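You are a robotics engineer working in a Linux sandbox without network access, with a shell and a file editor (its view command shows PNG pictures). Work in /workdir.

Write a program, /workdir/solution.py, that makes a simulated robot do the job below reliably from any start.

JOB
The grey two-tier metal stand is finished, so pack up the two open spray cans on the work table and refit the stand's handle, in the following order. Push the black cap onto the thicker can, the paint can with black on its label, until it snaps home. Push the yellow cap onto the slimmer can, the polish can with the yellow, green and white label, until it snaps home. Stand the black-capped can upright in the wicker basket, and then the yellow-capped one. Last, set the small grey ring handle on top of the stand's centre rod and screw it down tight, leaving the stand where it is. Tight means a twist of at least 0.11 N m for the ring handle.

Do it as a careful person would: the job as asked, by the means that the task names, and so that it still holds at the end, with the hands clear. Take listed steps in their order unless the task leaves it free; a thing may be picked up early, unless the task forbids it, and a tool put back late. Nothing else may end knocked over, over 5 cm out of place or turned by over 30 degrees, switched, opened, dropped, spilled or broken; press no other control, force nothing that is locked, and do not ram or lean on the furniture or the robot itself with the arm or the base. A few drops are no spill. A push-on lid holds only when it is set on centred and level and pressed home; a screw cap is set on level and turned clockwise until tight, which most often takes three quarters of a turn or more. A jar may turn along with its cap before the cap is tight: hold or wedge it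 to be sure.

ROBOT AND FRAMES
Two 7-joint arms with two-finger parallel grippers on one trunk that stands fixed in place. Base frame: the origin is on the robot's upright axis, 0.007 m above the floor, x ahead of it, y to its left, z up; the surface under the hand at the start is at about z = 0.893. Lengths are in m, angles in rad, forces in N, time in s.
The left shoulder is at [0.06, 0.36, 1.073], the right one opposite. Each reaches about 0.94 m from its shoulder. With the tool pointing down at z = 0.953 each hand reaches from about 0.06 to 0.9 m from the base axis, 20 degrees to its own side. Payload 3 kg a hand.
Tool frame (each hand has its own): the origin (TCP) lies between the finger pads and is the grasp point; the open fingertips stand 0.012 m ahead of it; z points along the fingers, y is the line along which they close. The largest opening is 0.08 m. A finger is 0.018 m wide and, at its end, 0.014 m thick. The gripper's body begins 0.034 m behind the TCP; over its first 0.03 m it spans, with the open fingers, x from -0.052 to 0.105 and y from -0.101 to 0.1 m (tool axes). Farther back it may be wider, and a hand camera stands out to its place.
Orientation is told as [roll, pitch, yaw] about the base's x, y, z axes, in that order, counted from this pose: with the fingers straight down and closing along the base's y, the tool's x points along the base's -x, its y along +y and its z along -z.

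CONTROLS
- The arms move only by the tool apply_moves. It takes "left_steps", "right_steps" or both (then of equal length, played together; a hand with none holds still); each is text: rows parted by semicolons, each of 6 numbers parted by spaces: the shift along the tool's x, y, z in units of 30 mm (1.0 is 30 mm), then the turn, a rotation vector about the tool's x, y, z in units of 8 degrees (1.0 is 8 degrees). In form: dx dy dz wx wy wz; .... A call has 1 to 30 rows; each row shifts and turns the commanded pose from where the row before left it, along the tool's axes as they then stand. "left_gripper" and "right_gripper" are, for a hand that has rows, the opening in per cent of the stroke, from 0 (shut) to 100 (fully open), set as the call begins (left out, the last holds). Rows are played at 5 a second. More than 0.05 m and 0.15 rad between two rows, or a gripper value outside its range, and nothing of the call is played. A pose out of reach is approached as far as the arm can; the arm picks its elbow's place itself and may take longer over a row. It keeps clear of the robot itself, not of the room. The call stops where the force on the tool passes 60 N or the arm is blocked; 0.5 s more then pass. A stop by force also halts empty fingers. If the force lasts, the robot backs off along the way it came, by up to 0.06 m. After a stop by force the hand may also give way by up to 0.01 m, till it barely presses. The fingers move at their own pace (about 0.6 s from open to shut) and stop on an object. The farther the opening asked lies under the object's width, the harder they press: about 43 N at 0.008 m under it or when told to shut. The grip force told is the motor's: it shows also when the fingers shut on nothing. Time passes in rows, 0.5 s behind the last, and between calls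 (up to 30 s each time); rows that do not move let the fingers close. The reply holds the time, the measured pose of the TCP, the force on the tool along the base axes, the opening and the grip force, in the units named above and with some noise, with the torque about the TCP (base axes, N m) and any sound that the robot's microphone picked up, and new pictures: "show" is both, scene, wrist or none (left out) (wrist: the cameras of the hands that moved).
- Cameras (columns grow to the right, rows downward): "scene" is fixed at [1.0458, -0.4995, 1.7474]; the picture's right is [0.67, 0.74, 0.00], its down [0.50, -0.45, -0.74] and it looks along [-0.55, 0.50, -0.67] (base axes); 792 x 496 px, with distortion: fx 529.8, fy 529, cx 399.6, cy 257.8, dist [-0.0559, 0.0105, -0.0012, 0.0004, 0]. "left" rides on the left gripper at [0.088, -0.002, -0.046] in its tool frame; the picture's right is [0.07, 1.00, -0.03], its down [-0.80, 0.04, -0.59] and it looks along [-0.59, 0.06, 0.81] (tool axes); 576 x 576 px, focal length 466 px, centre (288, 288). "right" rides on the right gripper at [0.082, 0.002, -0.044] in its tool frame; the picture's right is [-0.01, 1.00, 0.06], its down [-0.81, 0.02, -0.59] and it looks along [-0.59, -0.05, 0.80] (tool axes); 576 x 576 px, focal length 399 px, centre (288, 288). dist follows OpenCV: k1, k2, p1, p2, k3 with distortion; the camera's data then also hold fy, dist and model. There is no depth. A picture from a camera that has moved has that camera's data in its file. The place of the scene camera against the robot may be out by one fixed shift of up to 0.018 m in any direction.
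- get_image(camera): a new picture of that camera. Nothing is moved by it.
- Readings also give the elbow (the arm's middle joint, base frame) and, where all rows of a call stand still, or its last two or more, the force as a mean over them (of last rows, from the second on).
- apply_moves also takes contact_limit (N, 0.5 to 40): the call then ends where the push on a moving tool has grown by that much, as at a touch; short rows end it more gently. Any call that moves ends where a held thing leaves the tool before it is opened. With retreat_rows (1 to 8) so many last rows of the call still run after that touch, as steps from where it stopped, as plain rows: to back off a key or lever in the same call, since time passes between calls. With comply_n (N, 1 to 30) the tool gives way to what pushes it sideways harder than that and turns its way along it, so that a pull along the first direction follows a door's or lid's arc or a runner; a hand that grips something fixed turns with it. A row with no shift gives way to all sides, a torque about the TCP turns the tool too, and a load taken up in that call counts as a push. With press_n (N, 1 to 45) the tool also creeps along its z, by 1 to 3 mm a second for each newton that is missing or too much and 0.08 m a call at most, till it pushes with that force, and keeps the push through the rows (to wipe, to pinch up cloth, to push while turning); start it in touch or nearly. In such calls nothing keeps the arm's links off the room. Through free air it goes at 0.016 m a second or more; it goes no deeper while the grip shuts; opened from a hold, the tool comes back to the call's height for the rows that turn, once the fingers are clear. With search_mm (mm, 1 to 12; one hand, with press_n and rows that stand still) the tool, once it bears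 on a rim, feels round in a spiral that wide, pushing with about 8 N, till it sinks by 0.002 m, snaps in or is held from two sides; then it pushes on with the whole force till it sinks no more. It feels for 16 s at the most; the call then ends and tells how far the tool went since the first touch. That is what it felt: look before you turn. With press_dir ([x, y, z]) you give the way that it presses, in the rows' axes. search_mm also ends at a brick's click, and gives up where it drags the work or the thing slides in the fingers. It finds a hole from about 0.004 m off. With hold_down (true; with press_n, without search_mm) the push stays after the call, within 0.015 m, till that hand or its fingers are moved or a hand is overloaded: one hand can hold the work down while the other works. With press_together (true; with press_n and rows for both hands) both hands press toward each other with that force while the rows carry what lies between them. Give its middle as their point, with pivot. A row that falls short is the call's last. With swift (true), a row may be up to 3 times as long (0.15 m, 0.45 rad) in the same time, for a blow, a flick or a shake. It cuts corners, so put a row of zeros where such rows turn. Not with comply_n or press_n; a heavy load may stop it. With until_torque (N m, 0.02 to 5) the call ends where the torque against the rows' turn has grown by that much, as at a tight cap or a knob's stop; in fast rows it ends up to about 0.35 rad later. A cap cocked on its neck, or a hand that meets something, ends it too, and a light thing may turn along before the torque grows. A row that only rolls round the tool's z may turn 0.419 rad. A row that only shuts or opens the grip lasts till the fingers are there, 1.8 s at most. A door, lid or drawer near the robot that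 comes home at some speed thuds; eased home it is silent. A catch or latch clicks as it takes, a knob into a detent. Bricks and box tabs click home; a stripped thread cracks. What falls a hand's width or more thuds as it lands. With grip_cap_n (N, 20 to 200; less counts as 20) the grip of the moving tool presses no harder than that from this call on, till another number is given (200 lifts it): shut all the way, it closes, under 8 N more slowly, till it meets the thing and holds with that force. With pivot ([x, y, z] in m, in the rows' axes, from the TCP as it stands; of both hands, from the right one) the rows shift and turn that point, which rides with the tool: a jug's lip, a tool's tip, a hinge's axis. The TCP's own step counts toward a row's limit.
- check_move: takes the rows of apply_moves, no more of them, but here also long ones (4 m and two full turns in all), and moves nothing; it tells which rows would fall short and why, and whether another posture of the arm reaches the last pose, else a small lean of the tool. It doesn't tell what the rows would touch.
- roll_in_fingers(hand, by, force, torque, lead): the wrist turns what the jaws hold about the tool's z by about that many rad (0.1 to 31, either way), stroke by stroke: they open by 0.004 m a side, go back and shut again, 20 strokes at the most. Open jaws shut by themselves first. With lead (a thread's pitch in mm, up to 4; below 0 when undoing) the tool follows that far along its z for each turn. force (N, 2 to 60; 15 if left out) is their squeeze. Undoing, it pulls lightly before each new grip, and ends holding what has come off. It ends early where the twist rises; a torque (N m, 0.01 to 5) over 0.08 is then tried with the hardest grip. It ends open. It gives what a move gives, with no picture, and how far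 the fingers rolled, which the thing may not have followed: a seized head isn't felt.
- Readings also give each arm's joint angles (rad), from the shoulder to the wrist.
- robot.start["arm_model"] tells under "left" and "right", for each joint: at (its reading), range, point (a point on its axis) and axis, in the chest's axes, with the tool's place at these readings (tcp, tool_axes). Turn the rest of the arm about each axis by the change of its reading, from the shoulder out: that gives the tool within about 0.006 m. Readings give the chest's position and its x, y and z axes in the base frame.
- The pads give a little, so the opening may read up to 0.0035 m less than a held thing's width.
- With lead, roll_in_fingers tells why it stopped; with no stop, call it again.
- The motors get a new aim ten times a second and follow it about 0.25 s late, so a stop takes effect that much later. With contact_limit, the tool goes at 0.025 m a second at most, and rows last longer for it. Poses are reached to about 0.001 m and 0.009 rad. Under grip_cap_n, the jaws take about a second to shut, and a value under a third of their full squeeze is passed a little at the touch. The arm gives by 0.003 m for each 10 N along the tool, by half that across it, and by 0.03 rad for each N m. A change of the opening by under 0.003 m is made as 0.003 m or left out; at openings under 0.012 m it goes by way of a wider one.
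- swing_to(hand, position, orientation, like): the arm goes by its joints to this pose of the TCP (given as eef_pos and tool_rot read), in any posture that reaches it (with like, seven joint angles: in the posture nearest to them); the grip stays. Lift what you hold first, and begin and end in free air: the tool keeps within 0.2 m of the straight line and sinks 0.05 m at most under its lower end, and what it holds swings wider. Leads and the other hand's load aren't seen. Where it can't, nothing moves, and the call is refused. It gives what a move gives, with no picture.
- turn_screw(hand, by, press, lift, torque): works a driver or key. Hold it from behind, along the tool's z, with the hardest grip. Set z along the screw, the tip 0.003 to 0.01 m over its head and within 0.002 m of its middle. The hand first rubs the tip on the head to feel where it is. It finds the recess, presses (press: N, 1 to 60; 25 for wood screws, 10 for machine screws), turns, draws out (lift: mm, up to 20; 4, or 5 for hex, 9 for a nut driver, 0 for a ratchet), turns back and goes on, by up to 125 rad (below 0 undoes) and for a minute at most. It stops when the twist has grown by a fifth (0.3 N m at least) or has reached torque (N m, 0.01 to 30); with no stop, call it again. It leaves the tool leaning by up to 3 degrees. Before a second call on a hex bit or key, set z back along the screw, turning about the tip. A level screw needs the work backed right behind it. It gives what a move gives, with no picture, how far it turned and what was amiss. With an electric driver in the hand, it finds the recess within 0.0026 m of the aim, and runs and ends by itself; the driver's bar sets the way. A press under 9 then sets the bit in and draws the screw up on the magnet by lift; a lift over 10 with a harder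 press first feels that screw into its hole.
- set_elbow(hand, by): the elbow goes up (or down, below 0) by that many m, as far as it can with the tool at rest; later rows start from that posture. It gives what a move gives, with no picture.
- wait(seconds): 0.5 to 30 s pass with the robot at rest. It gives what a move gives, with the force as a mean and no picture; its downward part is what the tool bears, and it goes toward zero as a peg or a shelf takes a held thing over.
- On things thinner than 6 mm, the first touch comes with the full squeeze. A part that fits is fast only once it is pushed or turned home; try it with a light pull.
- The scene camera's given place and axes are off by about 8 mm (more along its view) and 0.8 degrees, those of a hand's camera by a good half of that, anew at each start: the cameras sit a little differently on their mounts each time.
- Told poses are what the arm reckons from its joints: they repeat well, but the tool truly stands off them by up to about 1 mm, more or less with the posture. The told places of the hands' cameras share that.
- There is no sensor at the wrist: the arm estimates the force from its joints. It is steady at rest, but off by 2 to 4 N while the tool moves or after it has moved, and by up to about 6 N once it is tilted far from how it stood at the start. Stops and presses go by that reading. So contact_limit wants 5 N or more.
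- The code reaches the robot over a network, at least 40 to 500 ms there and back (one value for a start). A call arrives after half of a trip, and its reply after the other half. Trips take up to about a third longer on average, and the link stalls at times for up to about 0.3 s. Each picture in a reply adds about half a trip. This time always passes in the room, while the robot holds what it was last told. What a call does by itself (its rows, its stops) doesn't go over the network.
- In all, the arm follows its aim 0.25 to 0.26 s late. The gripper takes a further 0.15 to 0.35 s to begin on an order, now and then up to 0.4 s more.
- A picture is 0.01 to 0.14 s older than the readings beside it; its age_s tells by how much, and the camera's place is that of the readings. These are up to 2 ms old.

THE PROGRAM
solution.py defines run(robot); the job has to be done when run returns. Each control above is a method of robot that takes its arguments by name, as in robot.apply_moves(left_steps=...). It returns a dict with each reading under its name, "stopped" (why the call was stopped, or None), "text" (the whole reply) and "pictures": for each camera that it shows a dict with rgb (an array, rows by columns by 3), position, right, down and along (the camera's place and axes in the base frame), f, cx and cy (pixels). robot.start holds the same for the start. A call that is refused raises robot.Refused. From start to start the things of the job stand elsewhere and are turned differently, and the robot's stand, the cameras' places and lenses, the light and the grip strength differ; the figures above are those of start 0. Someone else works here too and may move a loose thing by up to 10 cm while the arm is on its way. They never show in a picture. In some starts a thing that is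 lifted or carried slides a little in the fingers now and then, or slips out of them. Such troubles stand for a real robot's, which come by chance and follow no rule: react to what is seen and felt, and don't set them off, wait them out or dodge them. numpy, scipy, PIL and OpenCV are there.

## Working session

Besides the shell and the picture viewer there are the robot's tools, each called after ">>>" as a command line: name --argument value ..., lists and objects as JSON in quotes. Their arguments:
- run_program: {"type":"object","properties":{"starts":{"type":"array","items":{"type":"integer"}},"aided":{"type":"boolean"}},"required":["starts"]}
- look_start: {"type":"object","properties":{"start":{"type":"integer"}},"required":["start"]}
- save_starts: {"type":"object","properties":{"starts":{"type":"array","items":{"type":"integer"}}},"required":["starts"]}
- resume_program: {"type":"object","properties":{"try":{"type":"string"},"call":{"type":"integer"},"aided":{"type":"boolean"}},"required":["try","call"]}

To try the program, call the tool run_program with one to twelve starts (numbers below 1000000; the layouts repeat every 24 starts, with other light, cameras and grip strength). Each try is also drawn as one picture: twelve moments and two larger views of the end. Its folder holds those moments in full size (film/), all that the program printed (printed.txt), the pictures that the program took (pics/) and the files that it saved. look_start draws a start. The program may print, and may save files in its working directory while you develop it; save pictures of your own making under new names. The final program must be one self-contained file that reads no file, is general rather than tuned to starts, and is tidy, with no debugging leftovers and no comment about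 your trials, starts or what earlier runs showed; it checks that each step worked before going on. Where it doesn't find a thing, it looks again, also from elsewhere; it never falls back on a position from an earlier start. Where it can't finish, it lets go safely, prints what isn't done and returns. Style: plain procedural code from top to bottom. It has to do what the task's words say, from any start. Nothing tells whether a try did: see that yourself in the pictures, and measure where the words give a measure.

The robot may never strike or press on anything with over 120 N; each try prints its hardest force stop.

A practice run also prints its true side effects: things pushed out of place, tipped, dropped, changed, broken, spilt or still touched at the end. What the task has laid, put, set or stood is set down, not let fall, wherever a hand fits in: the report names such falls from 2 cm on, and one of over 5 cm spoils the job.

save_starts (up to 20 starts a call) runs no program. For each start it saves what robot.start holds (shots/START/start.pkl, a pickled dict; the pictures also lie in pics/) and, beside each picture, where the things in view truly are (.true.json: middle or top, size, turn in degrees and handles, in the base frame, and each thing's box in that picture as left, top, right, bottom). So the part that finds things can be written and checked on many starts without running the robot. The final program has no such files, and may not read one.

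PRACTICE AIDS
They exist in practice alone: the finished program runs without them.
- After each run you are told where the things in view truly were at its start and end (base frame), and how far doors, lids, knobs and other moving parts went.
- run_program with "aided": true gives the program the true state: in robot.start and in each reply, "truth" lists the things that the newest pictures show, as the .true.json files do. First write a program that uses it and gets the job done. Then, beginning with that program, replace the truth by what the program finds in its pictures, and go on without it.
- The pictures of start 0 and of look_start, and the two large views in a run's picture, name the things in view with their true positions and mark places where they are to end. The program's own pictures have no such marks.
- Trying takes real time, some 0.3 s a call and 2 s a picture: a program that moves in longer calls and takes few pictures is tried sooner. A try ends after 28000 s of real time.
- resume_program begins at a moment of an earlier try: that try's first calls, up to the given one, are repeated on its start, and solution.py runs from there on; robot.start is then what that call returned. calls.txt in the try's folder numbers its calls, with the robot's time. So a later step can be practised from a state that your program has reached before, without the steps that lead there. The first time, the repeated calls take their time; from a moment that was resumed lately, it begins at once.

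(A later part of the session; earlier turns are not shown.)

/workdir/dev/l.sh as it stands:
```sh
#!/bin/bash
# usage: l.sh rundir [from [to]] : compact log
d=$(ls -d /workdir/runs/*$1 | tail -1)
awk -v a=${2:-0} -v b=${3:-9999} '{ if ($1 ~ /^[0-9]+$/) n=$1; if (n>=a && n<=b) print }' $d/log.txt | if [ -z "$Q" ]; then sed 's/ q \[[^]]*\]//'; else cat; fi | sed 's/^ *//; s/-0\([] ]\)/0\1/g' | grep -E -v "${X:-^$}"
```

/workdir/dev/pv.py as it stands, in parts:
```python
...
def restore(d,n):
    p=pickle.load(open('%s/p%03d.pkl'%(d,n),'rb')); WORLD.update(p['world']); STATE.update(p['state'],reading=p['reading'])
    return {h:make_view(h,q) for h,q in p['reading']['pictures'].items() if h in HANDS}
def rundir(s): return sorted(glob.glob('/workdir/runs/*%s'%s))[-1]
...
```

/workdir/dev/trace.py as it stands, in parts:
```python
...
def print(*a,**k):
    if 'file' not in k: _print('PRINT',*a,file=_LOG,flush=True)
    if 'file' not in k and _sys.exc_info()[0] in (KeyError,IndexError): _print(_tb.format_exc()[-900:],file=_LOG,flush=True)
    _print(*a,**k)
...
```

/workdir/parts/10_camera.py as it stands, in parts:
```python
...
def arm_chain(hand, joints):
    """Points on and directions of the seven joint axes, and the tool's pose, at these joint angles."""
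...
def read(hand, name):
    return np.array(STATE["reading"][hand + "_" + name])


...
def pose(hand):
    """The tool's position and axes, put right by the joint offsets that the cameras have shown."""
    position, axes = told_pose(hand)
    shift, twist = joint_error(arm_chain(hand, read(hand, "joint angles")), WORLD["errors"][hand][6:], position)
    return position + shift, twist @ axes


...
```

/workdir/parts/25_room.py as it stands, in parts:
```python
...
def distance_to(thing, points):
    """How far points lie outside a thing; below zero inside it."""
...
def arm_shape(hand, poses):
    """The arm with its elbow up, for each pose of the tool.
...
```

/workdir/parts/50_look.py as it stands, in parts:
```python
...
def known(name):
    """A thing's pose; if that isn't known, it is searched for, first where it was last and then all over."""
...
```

```bash
cd /workdir/dev && cat t_pack.py t_plan.py t_seek.py base.py resume.py pv.py pc.py tr.py; ls ../tmp | head -50; ls ../runs | tr '\n' ' '; df -h /workdir | tail -1
```

```text
from t_plan import *
def first(p): return d(p[0]) if p else 'NONE'
S=[]; AT={}
def ftake(name,plans):
    S.append('%s:%s'%(name[0]+name[-3:],first(plans))); 
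    if not plans: raise RuntimeError
    h=plans[0]['hand']; AT[h]=plans[0]['pose']
    STATE['held'][h]=plans[0]['grip']; del WORLD['things'][name]; return h
def fset(h,pl):
    g=STATE['held'].pop(h); w=ways_to_hold(h,g,pl,all_but()); c=carrying_costs(h,[AT[h]],w)[0]; at=w[c.argmin()][1]
    th=remember(from_frame(g,at)); S.append('->'+str(np.round(th['position'][:2],2))+'s%.1f'%(lean_and_spin(h,*at)[1]-lean_and_spin(h,*AT[h])[1]))
data.take=ftake; data.set_down=fset
def seq():
    TH=WORLD['things']
    for c in('black','yellow'):
        STATE['held'].pop(fetch_cap(c)); remember(dict(TH.pop(c+' can'),name=c+' capped can'))
    for c in('black','yellow'):
        name=c+' capped can'; S.append('|')
        ftake(name, make_room(lambda: packing_plans(known(name), 4.6), name) or packing_plans(known(name), np.inf))
        fset('right',basket_places(STATE['held']['right']))
    S.append('| hub '+first(hub_plans(TH['ring'])))
    if not any(plan["cost"] < 2.0 for plan in hub_plans(known("ring"))): lay_ring_ready()
if __name__=='__main__':
  for i in eval(sys.argv[1]):
    T=world(i); S.clear(); t=time.time(); STATE.setdefault('done',set())
    try: seq()
    except RuntimeError: pass
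    print('%2d'%i,*S,'%.1fs'%(time.time()-t),flush=True)
from data import *
import data
def world(i):
    f='/workdir/tmp/world%d.pkl'%i
    if not os.path.exists(f):
        V,T,out=load(i,cal=False); STATE['reading']=out[0]
        def sv():
            STATE['reading']=out[5]; return V[2:]
        data.survey=sv; first_look()
        pickle.dump((WORLD,{k:v for k,v in STATE.items()},T),open(f,'wb'))
    w,s,T=pickle.load(open(f,'rb')); WORLD.update(w); STATE.update(s); return T
def d(p): return '%s c%.1f t%.0f'%(p['hand'][0],p['cost'],np.degrees(np.arccos(-p['pose'][1][2,2]-1e-12))*-np.sign(p['pose'][1][2,0]))
if __name__=='__main__':
  for i in eval(sys.argv[1]):
    T=world(i); s='%2d '%i; t=time.time()
    s+=' '.join('%.2f/%.1f'%(th['merit'],np.linalg.norm(th['position'][:2]-true_thing(T,n,0)['position'][:2])*1e3) for n,th in WORLD['things'].items() if n not in('tin','basket'))
    for c in('black','yellow'):
        p=capping_plans(c)
        if p: s+=' | cap '+d(p[0])
        else:
            th=known(c+' can'); goals=[dict(th,position=sp) for sp in free_spots(th)]
            p=grip_plans(th,goals,HANDS,(-75,-60,-45,-30,30,45,60,75)); s+=' | STAGE '+(d(p[0])+str(p[0]['goal']['position'][:2]) if p else 'NONE')
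    s+=' rod %.3f'%arm_shape('left',to_base(known('stand'),UP*0.367),DOWNWARD)[1]
    print(s,'%.1fs'%(time.time()-t),flush=True)
# usage: t_seek.py run name call... : offline search for a lost thing in the pictures of these calls
from pv import *
d=rundir(sys.argv[1]); name=sys.argv[2]; V=[]; outs=[]
for n in sys.argv[3:]: V+=list(restore(d,int(n)).values()); outs.append(STATE['reading'])
if 'B' in os.environ: remember(find_basket(V))
STATE.setdefault('done',{'black cap','yellow cap'}); T=truths(outs)
if name in WORLD['things']: lose(name)
last=WORLD['lost'].get(name) or make_thing(name,T[name.replace('capped ','')]['centre'])
t=time.process_time(); C=candidates(name,V,around(last['position'],float(os.environ.get('R',0.28)))); print('%.1fs'%(time.process_time()-t))
tt=T.get(name.replace('capped ','')); print('true',tt and (tt['centre'],tt['yaw'],tt['tilt']))
C.sort(key=lambda c:-c['merit'])
for c in C[:4]: print('%.2f'%c['merit'],np.round(to_base(c,UP*SHAPES[name.replace('capped ','')]['height']/2),4),np.round(c['axes'][:,2],2),np.round(c['support'],2))
mont([over(v,C[:1]) for v in V],'/workdir/tmp/a.png',len(V),0.7)
import numpy as np, pickle, cv2
from scipy.spatial.transform import Rotation as Rot
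R0=np.diag([-1.,1.,-1.])
S={}
def rot(yaw=0,tilt=0,spin=0):
    "tool z leans by tilt toward azimuth yaw; spin about the (downward) tool axis, ccw seen from above"
    return Rot.from_euler('ZYZ',[yaw,-tilt,spin]).as_matrix()@R0
def pose(h):
    r=S['r']; return np.array(r[h+'_eef_pos']),Rot.from_euler('xyz',r[h+'_tool_rot']).as_matrix()@R0
def rows(p0,Ra,p1,Rb,step=0.04,turn=0.13):
    w=Rot.from_matrix(Ra.T@Rb).as_rotvec(); d=np.array(p1)-p0
    n=int(max(1,np.ceil(np.linalg.norm(d)/step),np.ceil(np.linalg.norm(w)/turn)))
    out=[]
    for k in range(n):
        Rk=Ra@Rot.from_rotvec(w*k/n).as_matrix()
        out.append(np.r_[Rk.T@d/n/0.03,w/n/np.radians(8)])
    return out
def txt(rs): return '; '.join(' '.join('%.5f'%v for v in r) for r in rs)
def brief(h,tag=''):
    r=S['r']
    extra=[l for l in r['text'].split('\n') if not l.startswith(('left_','right_','chest','t:')) and 'joints allow' not in l]
    print(tag,'t',r['t'],h,r[h+'_eef_pos'],r[h+'_tool_rot'],'F',r[h+'_contact_force'],'T',r[h+'_wrist_torque'],'w',r[h+'_width'],r[h+'_grasp_force'],*(['q',r[h+'_joint angles']] if S.get('q') else []),[e[:S.get('cut',90)] for e in extra])
def play(h,rs,grip=None,tag='',**kw):
    robot=S['robot']
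    for i in range(0,len(rs),30):
        a=dict(kw); a[h+'_steps']=txt(rs[i:i+30])
        if grip is not None: a[h+'_gripper']=grip
        S['r']=robot.apply_moves(**a)
        if S['r']['stopped']: break
    brief(h,tag)
    return S['r']
def go(h,p,R=None,step=0.04,turn=0.13,**kw):
    p0,Ra=S.get(h) or pose(h)
    R=Ra if R is None else R
    r=play(h,rows(p0,Ra,p,R,step,turn),**kw)
    S[h]=None if r['stopped'] else (np.array(p,float),R)
    return r
def truth(r,name):
    return [t for t in r.get('truth',[]) if t['name']==name and 'centre' in t]
def show(r,*names):
    for n in names:
        for t in truth(r,n): print('      >',t['name'],t['centre'],t['yaw'],t['tilt'],t['foot_top_z'])
def frame(z,x):
    z=np.array(z,float); z/=np.linalg.norm(z); x=np.array(x,float); x=x-z*(x@z); x/=np.linalg.norm(x)
    return np.c_[x,np.cross(z,x),z]
def still(h,n=1,**kw): return play(h,[np.zeros(6)]*n,**kw)
def snap(cam,name):
    r=S['robot'].get_image(camera=cam); S['r']=r if 'left_eef_pos' in r else S['r']
    S['n']=S.get('n',0)+1
    pickle.dump(r,open('v%02d_%s.pkl'%(S['n'],name),'wb'))
    return r
def view(h,target,dist,R):
    "put the camera so that target lies on its axis"
    st=S['robot'].start
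    c=np.array([0.085,0,-0.045]); a=np.array([-0.59,0,0.807])
    return np.array(target)-R@(c+a*dist)
def init(robot):
    S['robot']=robot; S['r']=robot.start
import builtins
LOG=open('log.txt','w')
def print(*a,**k): builtins.print(*a,**k,file=LOG,flush=True)
def st(cam='right'):
    r=S['robot'].get_image(camera=cam)
    print('          ',[(t['centre'],t['yaw'],t['tilt']) for n in ('ring handle','two-tier stand') for t in truth(r,n)])
    return r
# usage: resume.py rundir picture-call  -> writes tmp/state.py that restores WORLD/STATE as of that picture
import sys,glob,pickle,base64,zlib
d=sorted(glob.glob('/workdir/runs/*%s'%sys.argv[1]))[-1]
p=pickle.load(open('%s/p%03d.pkl'%(d,int(sys.argv[2])),'rb'))
b=base64.b64encode(zlib.compress(pickle.dumps((p['world'],p['state']))))
open('/workdir/tmp/state.py','w').write('''
def _restore(robot):
    import base64,zlib
    w,s=_pk.loads(zlib.decompress(base64.b64decode(%r)))
    WORLD.update(w); STATE.update(s,robot=robot,reading=robot.start)
def _t(*names,cam='right'):
    T=_truths(STATE['robot'].get_image(camera=cam))
    _log('         TRUE',*['%%s %%s tilt %%s yaw %%s'%%(n,_f(T[n]['centre']),T[n]['tilt'],T[n]['yaw']) for n in names if n in T])
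    return T
'''%b)
# usage: pv.py rundir cols scale call[:hand] ...   draws the pictures of those calls with the outlines of the known things
from data import *
def restore(d,n):
    p=pickle.load(open('%s/p%03d.pkl'%(d,n),'rb')); WORLD.update(p['world']); STATE.update(p['state'],reading=p['reading'])
    return {h:make_view(h,q) for h,q in p['reading']['pictures'].items() if h in HANDS}
def rundir(s): return sorted(glob.glob('/workdir/runs/*%s'%s))[-1]
def over(v,things,tag=''):
    im=np.ascontiguousarray(v['rgb'][...,::-1]); im=np.clip(im*min(2.5,110/im.mean()),0,255).astype(np.uint8)
    cv2.drawContours(im,cv2.findContours((v['open']<0.5).astype(np.uint8),cv2.RETR_LIST,cv2.CHAIN_APPROX_NONE)[0],-1,(0,255,0),1)
    for th in things:
        for q in outline(th,v)[1]: cv2.circle(im,tuple(q.round().astype(int).tolist()),2,(0,0,255),-1)
    im=np.ascontiguousarray(im[::-1,::-1]); cv2.putText(im,tag,(5,565),0,0.9,(0,255,0),2); return im
if __name__=='__main__':
    ims=[]; d=rundir(sys.argv[1])
    for a in sys.argv[4:]:
        if 'start' in a: d=rundir(a); continue
        n,_,hh=a.partition(':')
        for h,v in restore(d,int(n)).items():
            if h.startswith(hh): ims.append(over(v,list(WORLD['things'].values())+[held_thing(k) for k in STATE['held']],a+h[0]))
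    mont(ims,'/workdir/tmp/a.png',int(sys.argv[2]),float(sys.argv[3]))
# usage: pc.py half cols run call[:hand]... : crops round the held thing (or NAME env), with its outline as believed before the picture
from pv import *
ims=[]; half=float(sys.argv[1])
for a in sys.argv[3:]:
    if 'start' in a: d=rundir(a); continue
    n,_,hh=a.partition(':')
    for h,v in restore(d,int(n)).items():
        if not h.startswith(hh): continue
        th=WORLD['things'][os.environ['NAME']] if 'NAME' in os.environ else held_thing(list(STATE['held'])[0])
        c=to_base(th,UP*SHAPES[th['name']]['height']/2); px=half*v['f']/max(np.linalg.norm(c-v['position']),0.1)
        im=crop(v,c,px,140/px,to_base(th,outline(th,v)[0]))[:278,:278].copy(); cv2.putText(im,a+h[0],(5,20),0,0.6,(0,255,0),2); ims.append(im)
mont(ims,'/workdir/tmp/a.png',int(sys.argv[2]),1.0)
# usage: tr.py run name... : the true poses at each picture
from pv import *
last=None
for f in sorted(glob.glob(rundir(sys.argv[1])+'/p*.pkl')):
    r=pickle.load(open(f,'rb'))['reading']; T=truths([r])
    s=' | '.join('%s %s y%s t%s'%(n,np.round(1e3*np.array(T[n].get('centre',T[n].get('top')))).astype(int),T[n].get('yaw'),T[n].get('tilt')) for n in sys.argv[2:] if n in T)
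    if s and s!=last: print(f[-7:-4],'t%.0f'%r['t'],s); last=s
a.png
cal0.pkl
cal1.pkl
cal10.pkl
cal11.pkl
cal2.pkl
cal3.pkl
cal36.pkl
cal37.pkl
cal38.pkl
cal39.pkl
cal4.pkl
cal40.pkl
cal41.pkl
cal42.pkl
cal43.pkl
cal44.pkl
cal45.pkl
cal46.pkl
cal47.pkl
cal5.pkl
cal6.pkl
cal7.pkl
cal8.pkl
cal9.pkl
m0.png
m1.png
m2.png
m3.png
o1.txt
o2.txt
state.py
world0.pkl
world1.pkl
world10.pkl
world11.pkl
world2.pkl
world3.pkl
world36.pkl
world37.pkl
world38.pkl
world39.pkl
world4.pkl
world40.pkl
world41.pkl
world42.pkl
world43.pkl
world44.pkl
world45.pkl
world46.pkl
012_start1 012_start10 013_start0 013_start1 013_start10 013_start11 013_start2 013_start3 013_start4 013_start5 013_start6 013_start7 013_start8 013_start9 014_start36 014_start37 014_start38 014_start39 014_start40 014_start41 014_start42 014_start43 014_start44 014_start45 014_start46 014_start47 019_start36 019_start44 019_start47 023_start47 024_start38 024_start44 024_start47 024_start6 025_start38 026_start48 026_start49 026_start50 026_start51 026_start52 026_start53 027_start48 027_start49 027_start50 027_start51 027_start52 027_start53 028_start49 029_start49 030_start49 030_start50 030_start51 030_start53 030_start57 030_start58 031_start49 031_start50 031_start53 031_start58 031_start59 031_start60 032_start50 033_start58 033_start60 033_start61 033_start62 033_start63 033_start64 033_start65 033_start66 /dev/vda        252G  5.0G   77G   7% /
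```

```bash
cd /workdir/dev && ls ../runs/033_start61 | grep -v pkl | head; python3 tr.py 033_start61 basket | head -20; X='point_camera|park|raise_elbow|check_load|go<take' ./l.sh 033_start61 95 175 | cut -c1-170
```

```text
calls.txt
film
film.png
log.txt
pics
printed.txt
solution.py
003 t7 basket [ 651 -557  978] y77.0 t6
146 t329 basket [ 666 -592  978] y70.0 t6
97 t225 look<measure_basket<set_in_basket r [657 -576 1299] [-7 22 95] F [0 0 0] Tz-0.25 w79.5
100 t229 look<measure_basket<set_in_basket r [584 -582 1320] [-10 13 33] F [0 0 0] Tz-0.06 w79.5
remember: basket [647 -562 913] m1.00 s1.006 err[0.8 0.4 -1.2] tilt 5.8/6 
take black capped can r c1.5 t-84 r c1.9 t-84
102 t236 go<travel<take r [752 -167 1064] [1 84 -70] F [-1 -1 -1] Tz-0.17 w79.5
103 t237 look<take<take r [752 -167 1064] [1 84 -69] F [-1 -1 0] Tz-0.17 w79.5
remember: black capped can [722 -79 895] m0.61 s1.082 err[-0.3 2.6 -0.1] tilt 0.0/0 
105 t242 take<take<set_in_basket r [723 -85 1054] [1 84 -68] F [-2 0 0] Tz-0.32 w79.5
106 t244 set_fingers<take<take r [723 -85 1054] [1 84 -68] F [-2 0 0] Tz-0.29 w70.8
109 t252 go<travel<hover r [682 -285 1264] [-20 82 -91] F [-1 0 -1] Tz-0.06 w20.0 heard: pop, thud STOP 14 (right hand): the held thing left the tool
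PRINT Trying again, since the black capped can slipped out of the fingers.
113 t258 look<look_round<known r [515 -183 1282] [3 2 -48] F [-1 -1 0] Tz0.01 w0.0
116 t263 look<look_round<known r [564 -307 1270] [-4 10 7] F [0 0 -1] Tz-0.14 w0.0
119 t266 look<look_round<known r [572 -446 1282] [3 2 42] F [0 0 -1] Tz-0.12 w0.0
remember: black can [724 -81 895] m0.68 s1.082 err[1.2 1.8 -0.1] tilt 0.0/0 
PRINT Trying again, since the black cap has come off its can.
122 t283 look<look_round<known r [515 -184 1280] [3 1 -48] F [0 -1 0] Tz-0.24 w0.0
125 t287 look<look_round<known r [564 -308 1270] [-4 10 7] F [0 0 0] Tz-0.16 w0.0
128 t291 look<look_round<known r [572 -446 1282] [2 1 42] F [-1 0 1] Tz-0.05 w0.0
remember: black cap [865 -279 951] m0.83 s1.082 err[142.7 -197.0 -158.8] tilt 180.0/0 
take black cap r c3.0 t-60 r c3.6 t30
129 t295 set_fingers<take<take r [572 -446 1282] [2 1 42] F [-1 0 1] Tz-0.06 w79.7
131 t302 go<travel<take r [773 -280 1038] [-21 46 132] F [1 0 0] Tz0.06 w79.7
132 t304 go<travel<take r [788 -252 979] [0 60 159] F [0 -1 -1] Tz0.00 w79.7
133 t305 look<take<take r [789 -252 979] [0 60 160] F [1 0 -1] Tz-0.07 w79.7
remember: black cap [864 -279 951] m0.83 s1.082 err[0.4 0.5 0.2] tilt 180.0/180 
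135 t310 take<take<stand_up r [858 -278 937] [0 60 164] F [1 1 0] Tz-0.24 w79.7 the right forearm leant on something, up to 13 N
136 t312 set_fingers<take<take r [858 -279 938] [0 60 164] F [1 1 0] Tz-0.23 w69.4
139 t318 go<travel<hover r [729 -212 958] [0 -30 120] F [0 -2 0] Tz-0.24 w69.4
140 t319 touch_down<set_down<stand_up r [728 -212 948] [0 -30 120] F [-2 -1 0] Tz-0.04 w69.4
141 t322 touch_down<set_down<stand_up r [728 -212 936] [0 -30 120] F [-1 -1 1] Tz-0.12 w69.4 STOP 9 (right hand): touch
remember: black cap [735 -224 931] m-1.00 s1.082 err[-142.6 80.1 8.0] tilt 90.0/180 
143 t324 set_fingers<let_go<set_down r [728 -212 937] [0 -30 120] F [0 -1 0] Tz-0.18 w79.9
144 t326 let_go<set_down<stand_up r [733 -221 954] [0 -30 120] F [-1 -1 0] Tz-0.13 w79.9
145 t328 let_go<set_down<stand_up r [748 -247 1006] [0 -30 120] F [-1 -1 -1] Tz-0.25 w79.9
remember: black cap [736 -224 930] m-1.00 s1.082 err[-141.9 80.0 7.3] tilt 90.0/180 
146 t329 look<set_down<stand_up r [748 -247 1005] [0 -30 120] F [0 -1 0] Tz-0.26 w79.9
remember: black cap [732 -223 930] m0.87 s1.082 err[-0.6 2.3 -0.7] tilt 90.0/90 
take black can r c0.1 t0 r c0.1 t-0
149 t337 go<travel<take r [725 -82 1143] [0 0 110] F [0 -1 0] Tz-0.14 w79.9
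150 t338 look<take<take r [725 -81 1142] [0 0 110] F [1 0 -1] Tz-0.19 w79.9
remember: black can [723 -82 895] m0.78 s1.082 err[-0.0 0.9 -0.1] tilt 0.0/0 
152 t342 take<take<make_room r [723 -82 1058] [0 0 112] F [0 0 1] Tz0.00 w79.9
153 t344 set_fingers<take<take r [723 -82 1058] [0 0 112] F [1 0 0] Tz-0.06 w70.8
PRINT Trying again, since the black can slipped out of the fingers.
156 t350 rise<look_round<known r [723 -82 1188] [0 0 112] F [0 -1 -10] Tz-0.11 w16.9
161 t359 look<look_round<known r [542 -178 1285] [3 0 13] F [0 -1 -1] Tz-0.08 w0.0
164 t363 look<look_round<known r [661 -258 1283] [-4 1 67] F [0 0 -1] Tz-0.03 w0.0
167 t372 look<look_round<known r [447 -80 1284] [-5 1 -23] F [0 -1 -1] Tz-0.05 w0.0
170 t376 look<look_round<known r [518 -209 1268] [1 10 10] F [0 0 -1] Tz-0.08 w0.0
173 t381 look<look_round<known r [550 -323 1284] [-5 1 66] F [0 -2 0] Tz-0.08 w0.0
remember: black can [497 -60 931] m0.65 s1.082 err[11.7 8.6 -0.4] tilt 90.0/90 
take black can r c1.0 t0 l c1.0 t-32
174 t389 set_fingers<take<take r [550 -323 1284] [-5 1 66] F [0 -2 0] Tz-0.08 w79.7
```

```bash
cd /workdir/dev && cat data.py mont.py; ls ../shots | head -30; ls ../shots/0 ../shots/0/pics 2>/dev/null
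```

```text
import pickle,glob,sys,os,numpy as np,time,cv2
sys.path.insert(0,'/workdir/dev')
from mont import mont
np.set_printoptions(precision=4,suppress=True,linewidth=200)
def src(upto='99'):
    return [f for f in sorted(glob.glob('/workdir/parts/*.py')) if os.path.basename(f)[:2]<=upto]
for f in src(): exec(compile(open(f).read(),f,'exec'))
STARTS=list(range(12))+list(range(36,48))
def truths(out):
    T={}
    for t in sum([o.get('truth',[]) for o in out],[]):
        n=t['name']
        if n=='lid': n='black cap' if t['size'][2]/t['size'][0]<0.85 else 'yellow cap'
        if 'top' in t: n='floor'
        T[{'spray can':'black can','furniture polish can':'yellow can','two-tier stand':'stand','wicker basket':'basket','ring handle':'ring','white paint lid':'tin'}.get(n,n)]=t
    return T
def load(i,cal=True,n=6):
    out=pickle.load(open(glob.glob('/workdir/runs/01[34]_start%d/survey.pkl'%i)[0],'rb'))
    WORLD.update(table=0.9,errors={h:np.zeros(13) for h in HANDS},things={},grey={},lost={})
    STATE['model']={h:{k:np.array(v) for k,v in out[0]['arm_model'][h].items()} for h in HANDS}
    if cal: WORLD.update({k:v for k,v in pickle.load(open('/workdir/tmp/cal%d.pkl'%i,'rb')).items() if k in('table','errors')})
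    V=[]
    for o in out[:n]:
        STATE['reading']=o; V+=[make_view(h,o['pictures'][h]) for h in HANDS]
    return V,truths(out),out
def crop(v,X,half,scale=3,pts=None,cols=None):
    c=project(v,np.array(X,float)); M=np.array([[scale,0,(half-c[0])*scale],[0,scale,(half-c[1])*scale]])
    im=cv2.warpAffine(np.clip(v['rgb'][:,:,::-1],0,255).astype(np.uint8),M,(int(2*half*scale),)*2,flags=cv2.INTER_CUBIC)
    if pts is not None:
        for k,q in enumerate(project(v,pts)): cv2.circle(im,tuple(np.round(M@np.r_[q,1]).astype(int).tolist()),1,(0,0,255) if cols is None else cols[k],-1)
    return np.ascontiguousarray(im[::-1,::-1])
def true_thing(T,n,Z):
    t=T[n]; c=np.array(t['centre'])
    if n=='ring':
        a=unit(heading(np.radians(t['yaw']+90))+UP*0.087)
        return make_thing(n,np.r_[(c-0.0065*a)[:2],Z+0.0058],frame(np.cross(a,np.cross(UP,a)),a))
    sc=1.0 if n in('stand','tin') else T[n.replace('cap','can')]['size'][2]/SHAPES[n.replace('cap','can')]['height']
    return make_thing(n,[c[0],c[1],Z],scale=sc)
def draw(th,v,px=260):
    pts,pix,nor,share=outline(th,v)
    P=to_base(th,pts); lo,hi=pix.min(0),pix.max(0); half=(hi-lo).max()/2*1.2
    X=to_base(th,(pts.min(0)+pts.max(0))/2)
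    return cv2.resize(crop(v,X,half,px/2/half,P),(px,px))
def old_view(run,pat):
    f=glob.glob('/workdir/runs/%s*/v*%s*.pkl'%(run,pat))[0]
    (h,p),=pickle.load(open(f,'rb'))['pictures'].items()
    return make_view(h,p)
import sys, cv2, numpy as np
def mont(files, out, cols, scale=1.0):
    ims=[cv2.imread(f) if isinstance(f,str) else f for f in files]
    ims=[cv2.resize(i,None,fx=scale,fy=scale,interpolation=cv2.INTER_AREA if scale<1 else cv2.INTER_CUBIC) if scale!=1 else i for i in ims]
    h=max(i.shape[0] for i in ims); w=max(i.shape[1] for i in ims)
    rows=(len(ims)+cols-1)//cols
    M=np.zeros((rows*h,cols*w,3),np.uint8)
    for k,i in enumerate(ims):
        M[k//cols*h:k//cols*h+i.shape[0],k%cols*w:k%cols*w+i.shape[1]]=i
    cv2.imwrite(out,M)
if __name__=='__main__':
    mont(sys.argv[4:],sys.argv[1],int(sys.argv[2]),float(sys.argv[3]))
0
1
10
11
12
13
14
15
16
17
18
19
2
20
21
22
23
3
4
5
6
7
8
9
../shots/0:
pics
start.pkl

../shots/0/pics:
000_left.json
000_left.png
000_left.true.json
000_right.json
000_right.png
000_right.true.json
000_scene.json
000_scene.png
000_scene.true.json
```

```bash
cd /workdir/dev && grep -h -c "leant" ../runs/03*/log.txt | paste -sd' '; grep -H "leant\|bump\|struck\|knock" ../runs/0[23]*/log.txt | cut -c1-220; cat > t_x.py <<'E'
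from pv import *
d=rundir('033_start61'); restore(d,133)
h='right'; q=read(h,'joint angles'); print(q, read(h,'elbow'))
P,D,_,_=arm_chain(h,q); print(P)
b,ang,sp=arm_shape(h,[pose(h)]); print(b[0],ang,sp)
bs=known('basket'); print(distance_to(bs,b[0][:,:3])-0.058)
at=(np.array([.858,-.278,.937]),pose(h)[1]); b,ang,sp=arm_shape(h,[at]); print(distance_to(bs,b[0][:,:3])-0.058,ang)
E
python3 t_x.py; Q=1 ./l.sh 033_start61 128 136 | cut -c1-200
```

```text
0 0 0 0 0 0 0 0 0 0 0 0 0 0 0 1 0 0 0 0 0
../runs/033_start61/log.txt:135 t310 take<take<stand_up r [858 -278 937] [0 60 164] F [1 1 -0] Tz-0.24 w79.7 q [3 8 -3 15 -18 2 -10] the right forearm leant on something, up to 13 N
[ 0.454  0.515 -0.347  1.785 -1.752  0.335 -0.958] [ 0.273  -0.2872  1.3099]
[[ 0.0597 -0.36    1.0729]
 [ 0.0597 -0.36    1.0729]
 [ 0.1996 -0.2917  1.3479]
 [ 0.2726 -0.2873  1.3097]
 [ 0.6196 -0.2667  1.1269]
 [ 0.6196 -0.2667  1.1269]
 [ 0.7075 -0.2219  1.0296]]
[[ 0.2859 -0.3733  1.3134  0.058 ]
 [ 0.2696 -0.2746  1.3134  0.058 ]
 [ 0.5955 -0.2349  1.0677  0.058 ]
 [ 0.5899 -0.2723  1.0806  0.058 ]
 [ 0.5672 -0.28    1.0486  0.058 ]
 [ 0.5474 -0.2867  1.0205  0.058 ]
 [ 0.5073 -0.2924  1.0809  0.058 ]
 [ 0.47   -0.2971  1.1454  0.058 ]
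 [ 0.4535 -0.2959  1.2224  0.058 ]
 [ 0.4199 -0.3004  1.2753  0.058 ]
 [ 0.3806 -0.3069  1.3202  0.058 ]] (array([-1.6703]), array([0.4623]), array([0.3979])) [0.073]
[0.3166 0.349  0.0807 0.0495 0.0335 0.0306 0.0555 0.1082 0.1734 0.2295 0.283 ]
[0.2388 0.2695 0.0637 0.0227 0.0215 0.0231 0.0068 0.0366 0.0983 0.1531 0.2055] (array([-1.5681]), array([0.3928]), array([0.5412]))
128 t291 look<look_round<known r [572 -446 1282] [2 1 42] F [-1 0 1] Tz-0.05 w0.0 q [0 -1 -1 16 0 17 -9]
remember: black cap [865 -279 951] m0.83 s1.082 err[142.7 -197.0 -158.8] tilt 180.0/0 
take black cap r c3.0 t-60 r c3.6 t30
129 t295 set_fingers<take<take r [572 -446 1282] [2 1 42] F [-1 0 1] Tz-0.06 w79.7 q [0 -1 -1 16 0 17 -9]
131 t302 go<travel<take r [773 -280 1038] [-21 46 132] F [1 0 0] Tz0.06 w79.7 q [3 4 -3 19 -12 3 -13]
132 t304 go<travel<take r [788 -252 979] [0 60 159] F [0 -1 -1] Tz0.00 w79.7 q [5 5 -3 18 -18 3 -10]
133 t305 look<take<take r [789 -252 979] [0 60 160] F [1 0 -1] Tz-0.07 w79.7 q [5 5 -3 18 -18 3 -10]
remember: black cap [864 -279 951] m0.83 s1.082 err[0.4 0.5 0.2] tilt 180.0/180 
134 t307 go<take<take r [801 -262 972] [1 60 165] F [2 2 -1] Tz-0.21 w79.7 q [4 6 -4 17 -19 3 -9]
135 t310 take<take<stand_up r [858 -278 937] [0 60 164] F [1 1 0] Tz-0.24 w79.7 q [3 8 -3 15 -18 2 -10] the right forearm leant on something, up to 13 N
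136 t312 set_fingers<take<take r [858 -279 938] [0 60 164] F [1 1 0] Tz-0.23 w69.4 q [3 8 -3 15 -18 2 -10]
```

```bash
cd /workdir/dev && grep -H "PRINT" ../runs/0[123]*/log.txt | sed 's/.*runs\///; s/\/log.txt:PRINT//; s/Trying again, since//' | cut -c1-110 | uniq -c | awk '{$1=$1};1' | head -70
```

```text
1 026_start48 the black capped can is not where it should be.
1 026_start48 the black capped can did not come to stand on the basket's floor.
4 026_start48 the black capped can found nothing to rest on.
1 026_start48 ERROR the black capped can found nothing to rest on
6 026_start49 the yellow cap did not go onto its can.
1 026_start49 ERROR the yellow cap did not go onto its can
6 026_start50 the yellow cap did not go onto its can.
1 026_start50 ERROR the yellow cap did not go onto its can
6 026_start51 the yellow cap did not go onto its can.
1 026_start51 ERROR the yellow cap did not go onto its can
2 026_start52 the yellow cap did not go onto its can.
1 026_start52 the black capped can is not where it should be.
5 026_start52 no hand can get at the black capped can.
1 026_start52 ERROR no hand can get at the black capped can
1 026_start53 the yellow capped can did not come to stand on the basket's floor.
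1 026_start53 the yellow capped can is not where it should be.
1 026_start53 ERROR the yellow capped can was not found
1 027_start49 the ring slipped out of the fingers.
1 027_start49 the ring is not where it should be.
1 027_start52 the yellow cap did not go onto its can.
1 027_start53 the yellow capped can is not where it should be.
1 027_start53 the ring slipped out of the fingers.
1 030_start49 height < 0.1)
1 030_start50 height < 0.1)
1 030_start53 the black cap slipped out of the fingers.
1 030_start53 height < 0.1)
1 030_start58 the black can slipped out of the fingers.
1 030_start58 height < 0.1)
1 031_start53 the ring slipped out of the fingers.
1 031_start58 the ring slipped out of the fingers.
1 031_start58 the left hand was stopped: stopped in row 5 (left hand): the force on the tool changed by as much
2 031_start58 the left hand missed the ring.
1 031_start58 the left hand was stopped: stopped in row 5 (left hand): the force on the tool changed by as much
1 031_start58 the left hand was stopped: stopped in row 4 (left hand): the force on the tool changed by as much
1 031_start58 the left hand was stopped: stopped in row 5 (left hand): the force on the tool changed by as much
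1 031_start58 the left hand missed the ring.
1 031_start58 While clearing the right hand: the ring is not where it should be.
1 031_start58 Not done: screw the ring handle onto the stand.
1 031_start60 the black capped can is not where it should be.
1 031_start60 Giving up, since the black capped can was not found.
1 031_start60 Not done: push the black cap onto the paint can.
1 031_start60 Not done: stand the black-capped can in the basket.
1 031_start60 Not done: screw the ring handle onto the stand.
1 033_start58 the yellow capped can slipped out of the fingers.
1 033_start61 the black capped can slipped out of the fingers.
1 033_start61 the black cap has come off its can.
1 033_start61 the black can slipped out of the fingers.
5 033_start61 the black can found nothing to rest on.
1 033_start61 While clearing the right hand: the black can found nothing to rest on.
1 033_start61 Not done: push the black cap onto the paint can.
1 033_start61 Not done: stand the black-capped can in the basket.
1 033_start61 Not done: stand the yellow-capped can in the basket.
1 033_start61 Not done: screw the ring handle onto the stand.
1 033_start62 the yellow capped can slipped out of the fingers.
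1 033_start62 the yellow cap has come off its can.
1 033_start62 the yellow can found nothing to rest on.
2 033_start62 the yellow can is not where it should be.
1 033_start62 Giving up, since the yellow can was not found.
1 033_start62 Not done: push the yellow cap onto the polish can.
1 033_start62 Not done: stand the yellow-capped can in the basket.
1 033_start62 Not done: screw the ring handle onto the stand.
1 033_start63 the black cap has come loose.
1 033_start65 the yellow cap has come loose.
1 033_start66 the black cap slipped out of the fingers.
3 033_start66 the black capped can slipped out of the fingers.
1 033_start66 the black capped can does not stand in the basket.
4 033_start66 no hand can get at the black capped can.
1 033_start66 Not done: stand the black-capped can in the basket.
1 033_start66 Not done: stand the yellow-capped can in the basket.
1 033_start66 Not done: screw the ring handle onto the stand.
```

```bash
cd /workdir/dev && python3 mont.py ../tmp/a.png 3 0.55 $(for i in 0 2 5 9 13 14 17 20 22; do echo ../shots/$i/pics/000_scene.png; done)
```

```text
(no output)
```

View /workdir/tmp/a.png

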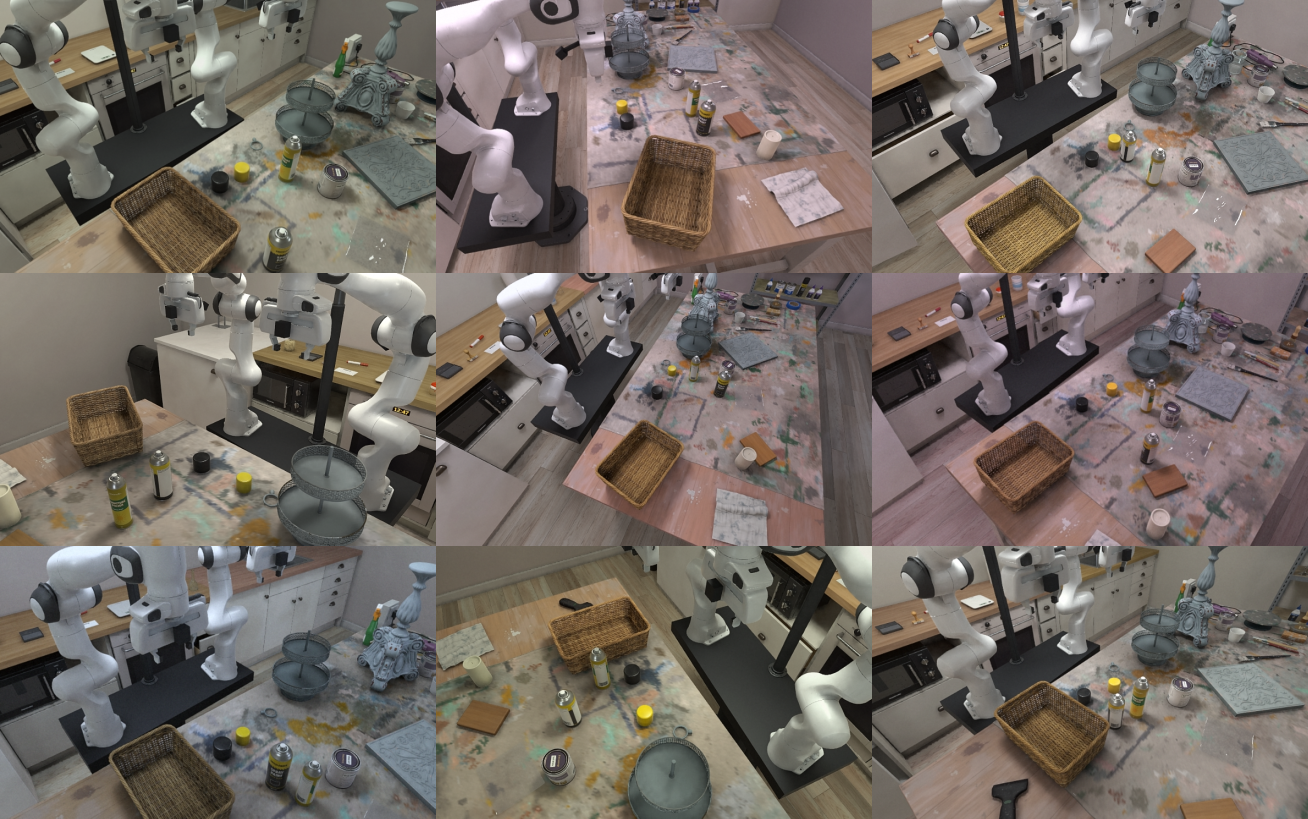

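```bash
cd /workdir/dev && grep -H -A1 "look<watch<set_in_basket" ../runs/03[13]*/log.txt ../runs/02[67]*/log.txt | sed 's/.*runs\///; s/\/log.txt.//; s/ q \[.*//; s/look<watch<set_in_basket.*w/w/' | grep -v '^--' | paste - - | sed 's/\t[0-9_a-z]* *measure_load://' | cut -c1-150 | head -40
```

```text
031_start49 94 t224 w67.0 [-146.7 0.0 31.9] sup 0 | black capped can [787 -425 1015] m-1.00 s1.021 err[0.2 -0.7 3.0] tilt 4.8/5 
031_start49133 t306 w52.8 [-139.8 0.0 61.5] sup 0 | yellow capped can [756 -555 1032] m-1.00 s0.919 err[-0.0 -0.1 2.0] tilt 6.2/6 
031_start50132 t324 w68.3 [-151.2 0.0 27.2] sup 0 | black capped can [672 -476 1023] m-1.00 s1.046 err[-0.4 -0.2 -2.2] tilt 7.4/7 
031_start50169 t410 w57.4 [-157.4 0.0 57.1] sup 0 | yellow capped can [707 -573 1025] m-1.00 s1.009 err[1.1 1.6 -1.4] tilt 6.2/7 
031_start53 87 t224 w61.2 [-131.3 0.0 43.7] sup 0 | black capped can [712 -467 1010] m-1.00 s0.936 err[0.7 -1.4 1.4] tilt 6.1/6 
031_start53132 t325 w59.5 [-163.6 0.0 52.9] sup 0 | yellow capped can [716 -583 1023] m-1.00 s1.038 err[0.7 -0.8 -0.2] tilt 7.2/7 
031_start58136 t335 w68.7 [-152.2 0.0 27.4] sup 0 | black capped can [770 -340 1018] m-1.00 s1.053 err[-0.2 0.6 -0.2] tilt 1.1/1 
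031_start58173 t419 w60.6 [-167.6 0.0 54.1] sup 0 | yellow capped can [647 -307 1021] m-1.00 s1.063 err[-0.2 -0.5 1.5] tilt 1.1/1 
031_start59120 t296 w62.4 [-135.4 0.0 39.8] sup 0 | black capped can [738 -434 1023] m-1.00 s0.956 err[-0.6 0.2 -0.8] tilt 6.7/7 
031_start59157 t384 w57.3 [-155.0 0.0 55.4] sup 0 | yellow capped can [674 -591 1038] m-1.00 s0.994 err[1.3 -0.7 -2.0] tilt 6.2/7 
031_start60 94 t235 w62.3 [-133.9 0.0 38.4] sup 0 | black capped can [570 -495 1009] m-1.00 s0.945 err[-0.0 -0.5 0.1] tilt 5.3/5 
031_start60129 t315 w56.9 [-155.5 0.0 55.5] sup 0 | yellow capped can [643 -515 1006] m-1.00 s0.997 err[-0.5 0.7 0.4] tilt 6.7/7 
033_start58132 t333 w68.8 [-152.0 0.0 27.4] sup 0 | black capped can [768 -342 1018] m-1.00 s1.051 err[0.2 -1.0 0.9] tilt 0.8/1 
033_start58229 t547 w60.6 [-167.5 0.0 54.0] sup 0 | yellow capped can [592 -329 1019] m-1.00 s1.063 err[-0.4 -0.5 -0.6] tilt 0.8/1 
033_start60 94 t233 w62.1 [-133.9 0.0 38.4] sup 0 | black capped can [568 -493 1008] m-1.00 s0.945 err[0.1 -0.2 -0.6] tilt 5.3/5 
033_start60130 t315 w56.9 [-155.2 0.0 55.4] sup 0 | yellow capped can [586 -557 1012] m-1.00 s0.995 err[-0.3 -0.3 1.0] tilt 6.5/6 
033_start62117 t268 w65.0 [-141.9 0.0 36.2] sup 0 | black capped can [627 -566 1016] m-1.00 s0.993 err[-0.3 -1.3 -1.0] tilt 5.7/6 
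033_start63125 t289 w64.3 [-141.6 0.0 36.1] sup 0 | black capped can [458 -325 1002] m-1.00 s0.992 err[-0.1 0.1 1.8] tilt 0.6/1 
033_start63159 t367 w59.0 [-182.2 0.0 46.3] sup 0 | yellow capped can [590 -335 987] m-1.00 s1.050 err[1.3 -1.7 -1.5] tilt 3.5/0 
033_start64113 t262 w64.3 [-139.7 0.0 35.7] sup 0 | black capped can [512 -422 1011] m-1.00 s0.978 err[0.6 0.1 0.4] tilt 3.7/4 
033_start64147 t332 w55.4 [-148.6 0.0 60.1] sup 0 | yellow capped can [626 -439 1010] m-1.00 s0.964 err[-0.7 0.3 0.1] tilt 0.6/1 
033_start65113 t284 w69.2 [-153.2 0.0 27.5] sup 0 | black capped can [514 -324 1003] m-1.00 s1.059 err[-0.6 1.0 1.2] tilt 0.5/0 
033_start65179 t431 w53.7 [-151.1 0.0 65.8] sup 0 | yellow capped can [639 -381 995] m-1.00 s0.935 err[1.2 1.1 0.4] tilt 0.4/0 
033_start66242 t545 w63.0 [-136.0 0.0 39.9] sup 0 | black capped can [557 -482 1015] m-1.00 s0.960 err[0.3 0.0 1.9] tilt 5.4/6 
```

```bash
cd /workdir/dev && python3 pv.py 033_start63 4 0.5 125:r 159:r 033_start64 113:r 147:r 033_start63 125:l 159:l 033_start64 113:l 147:l
```

```text
(no output)
```

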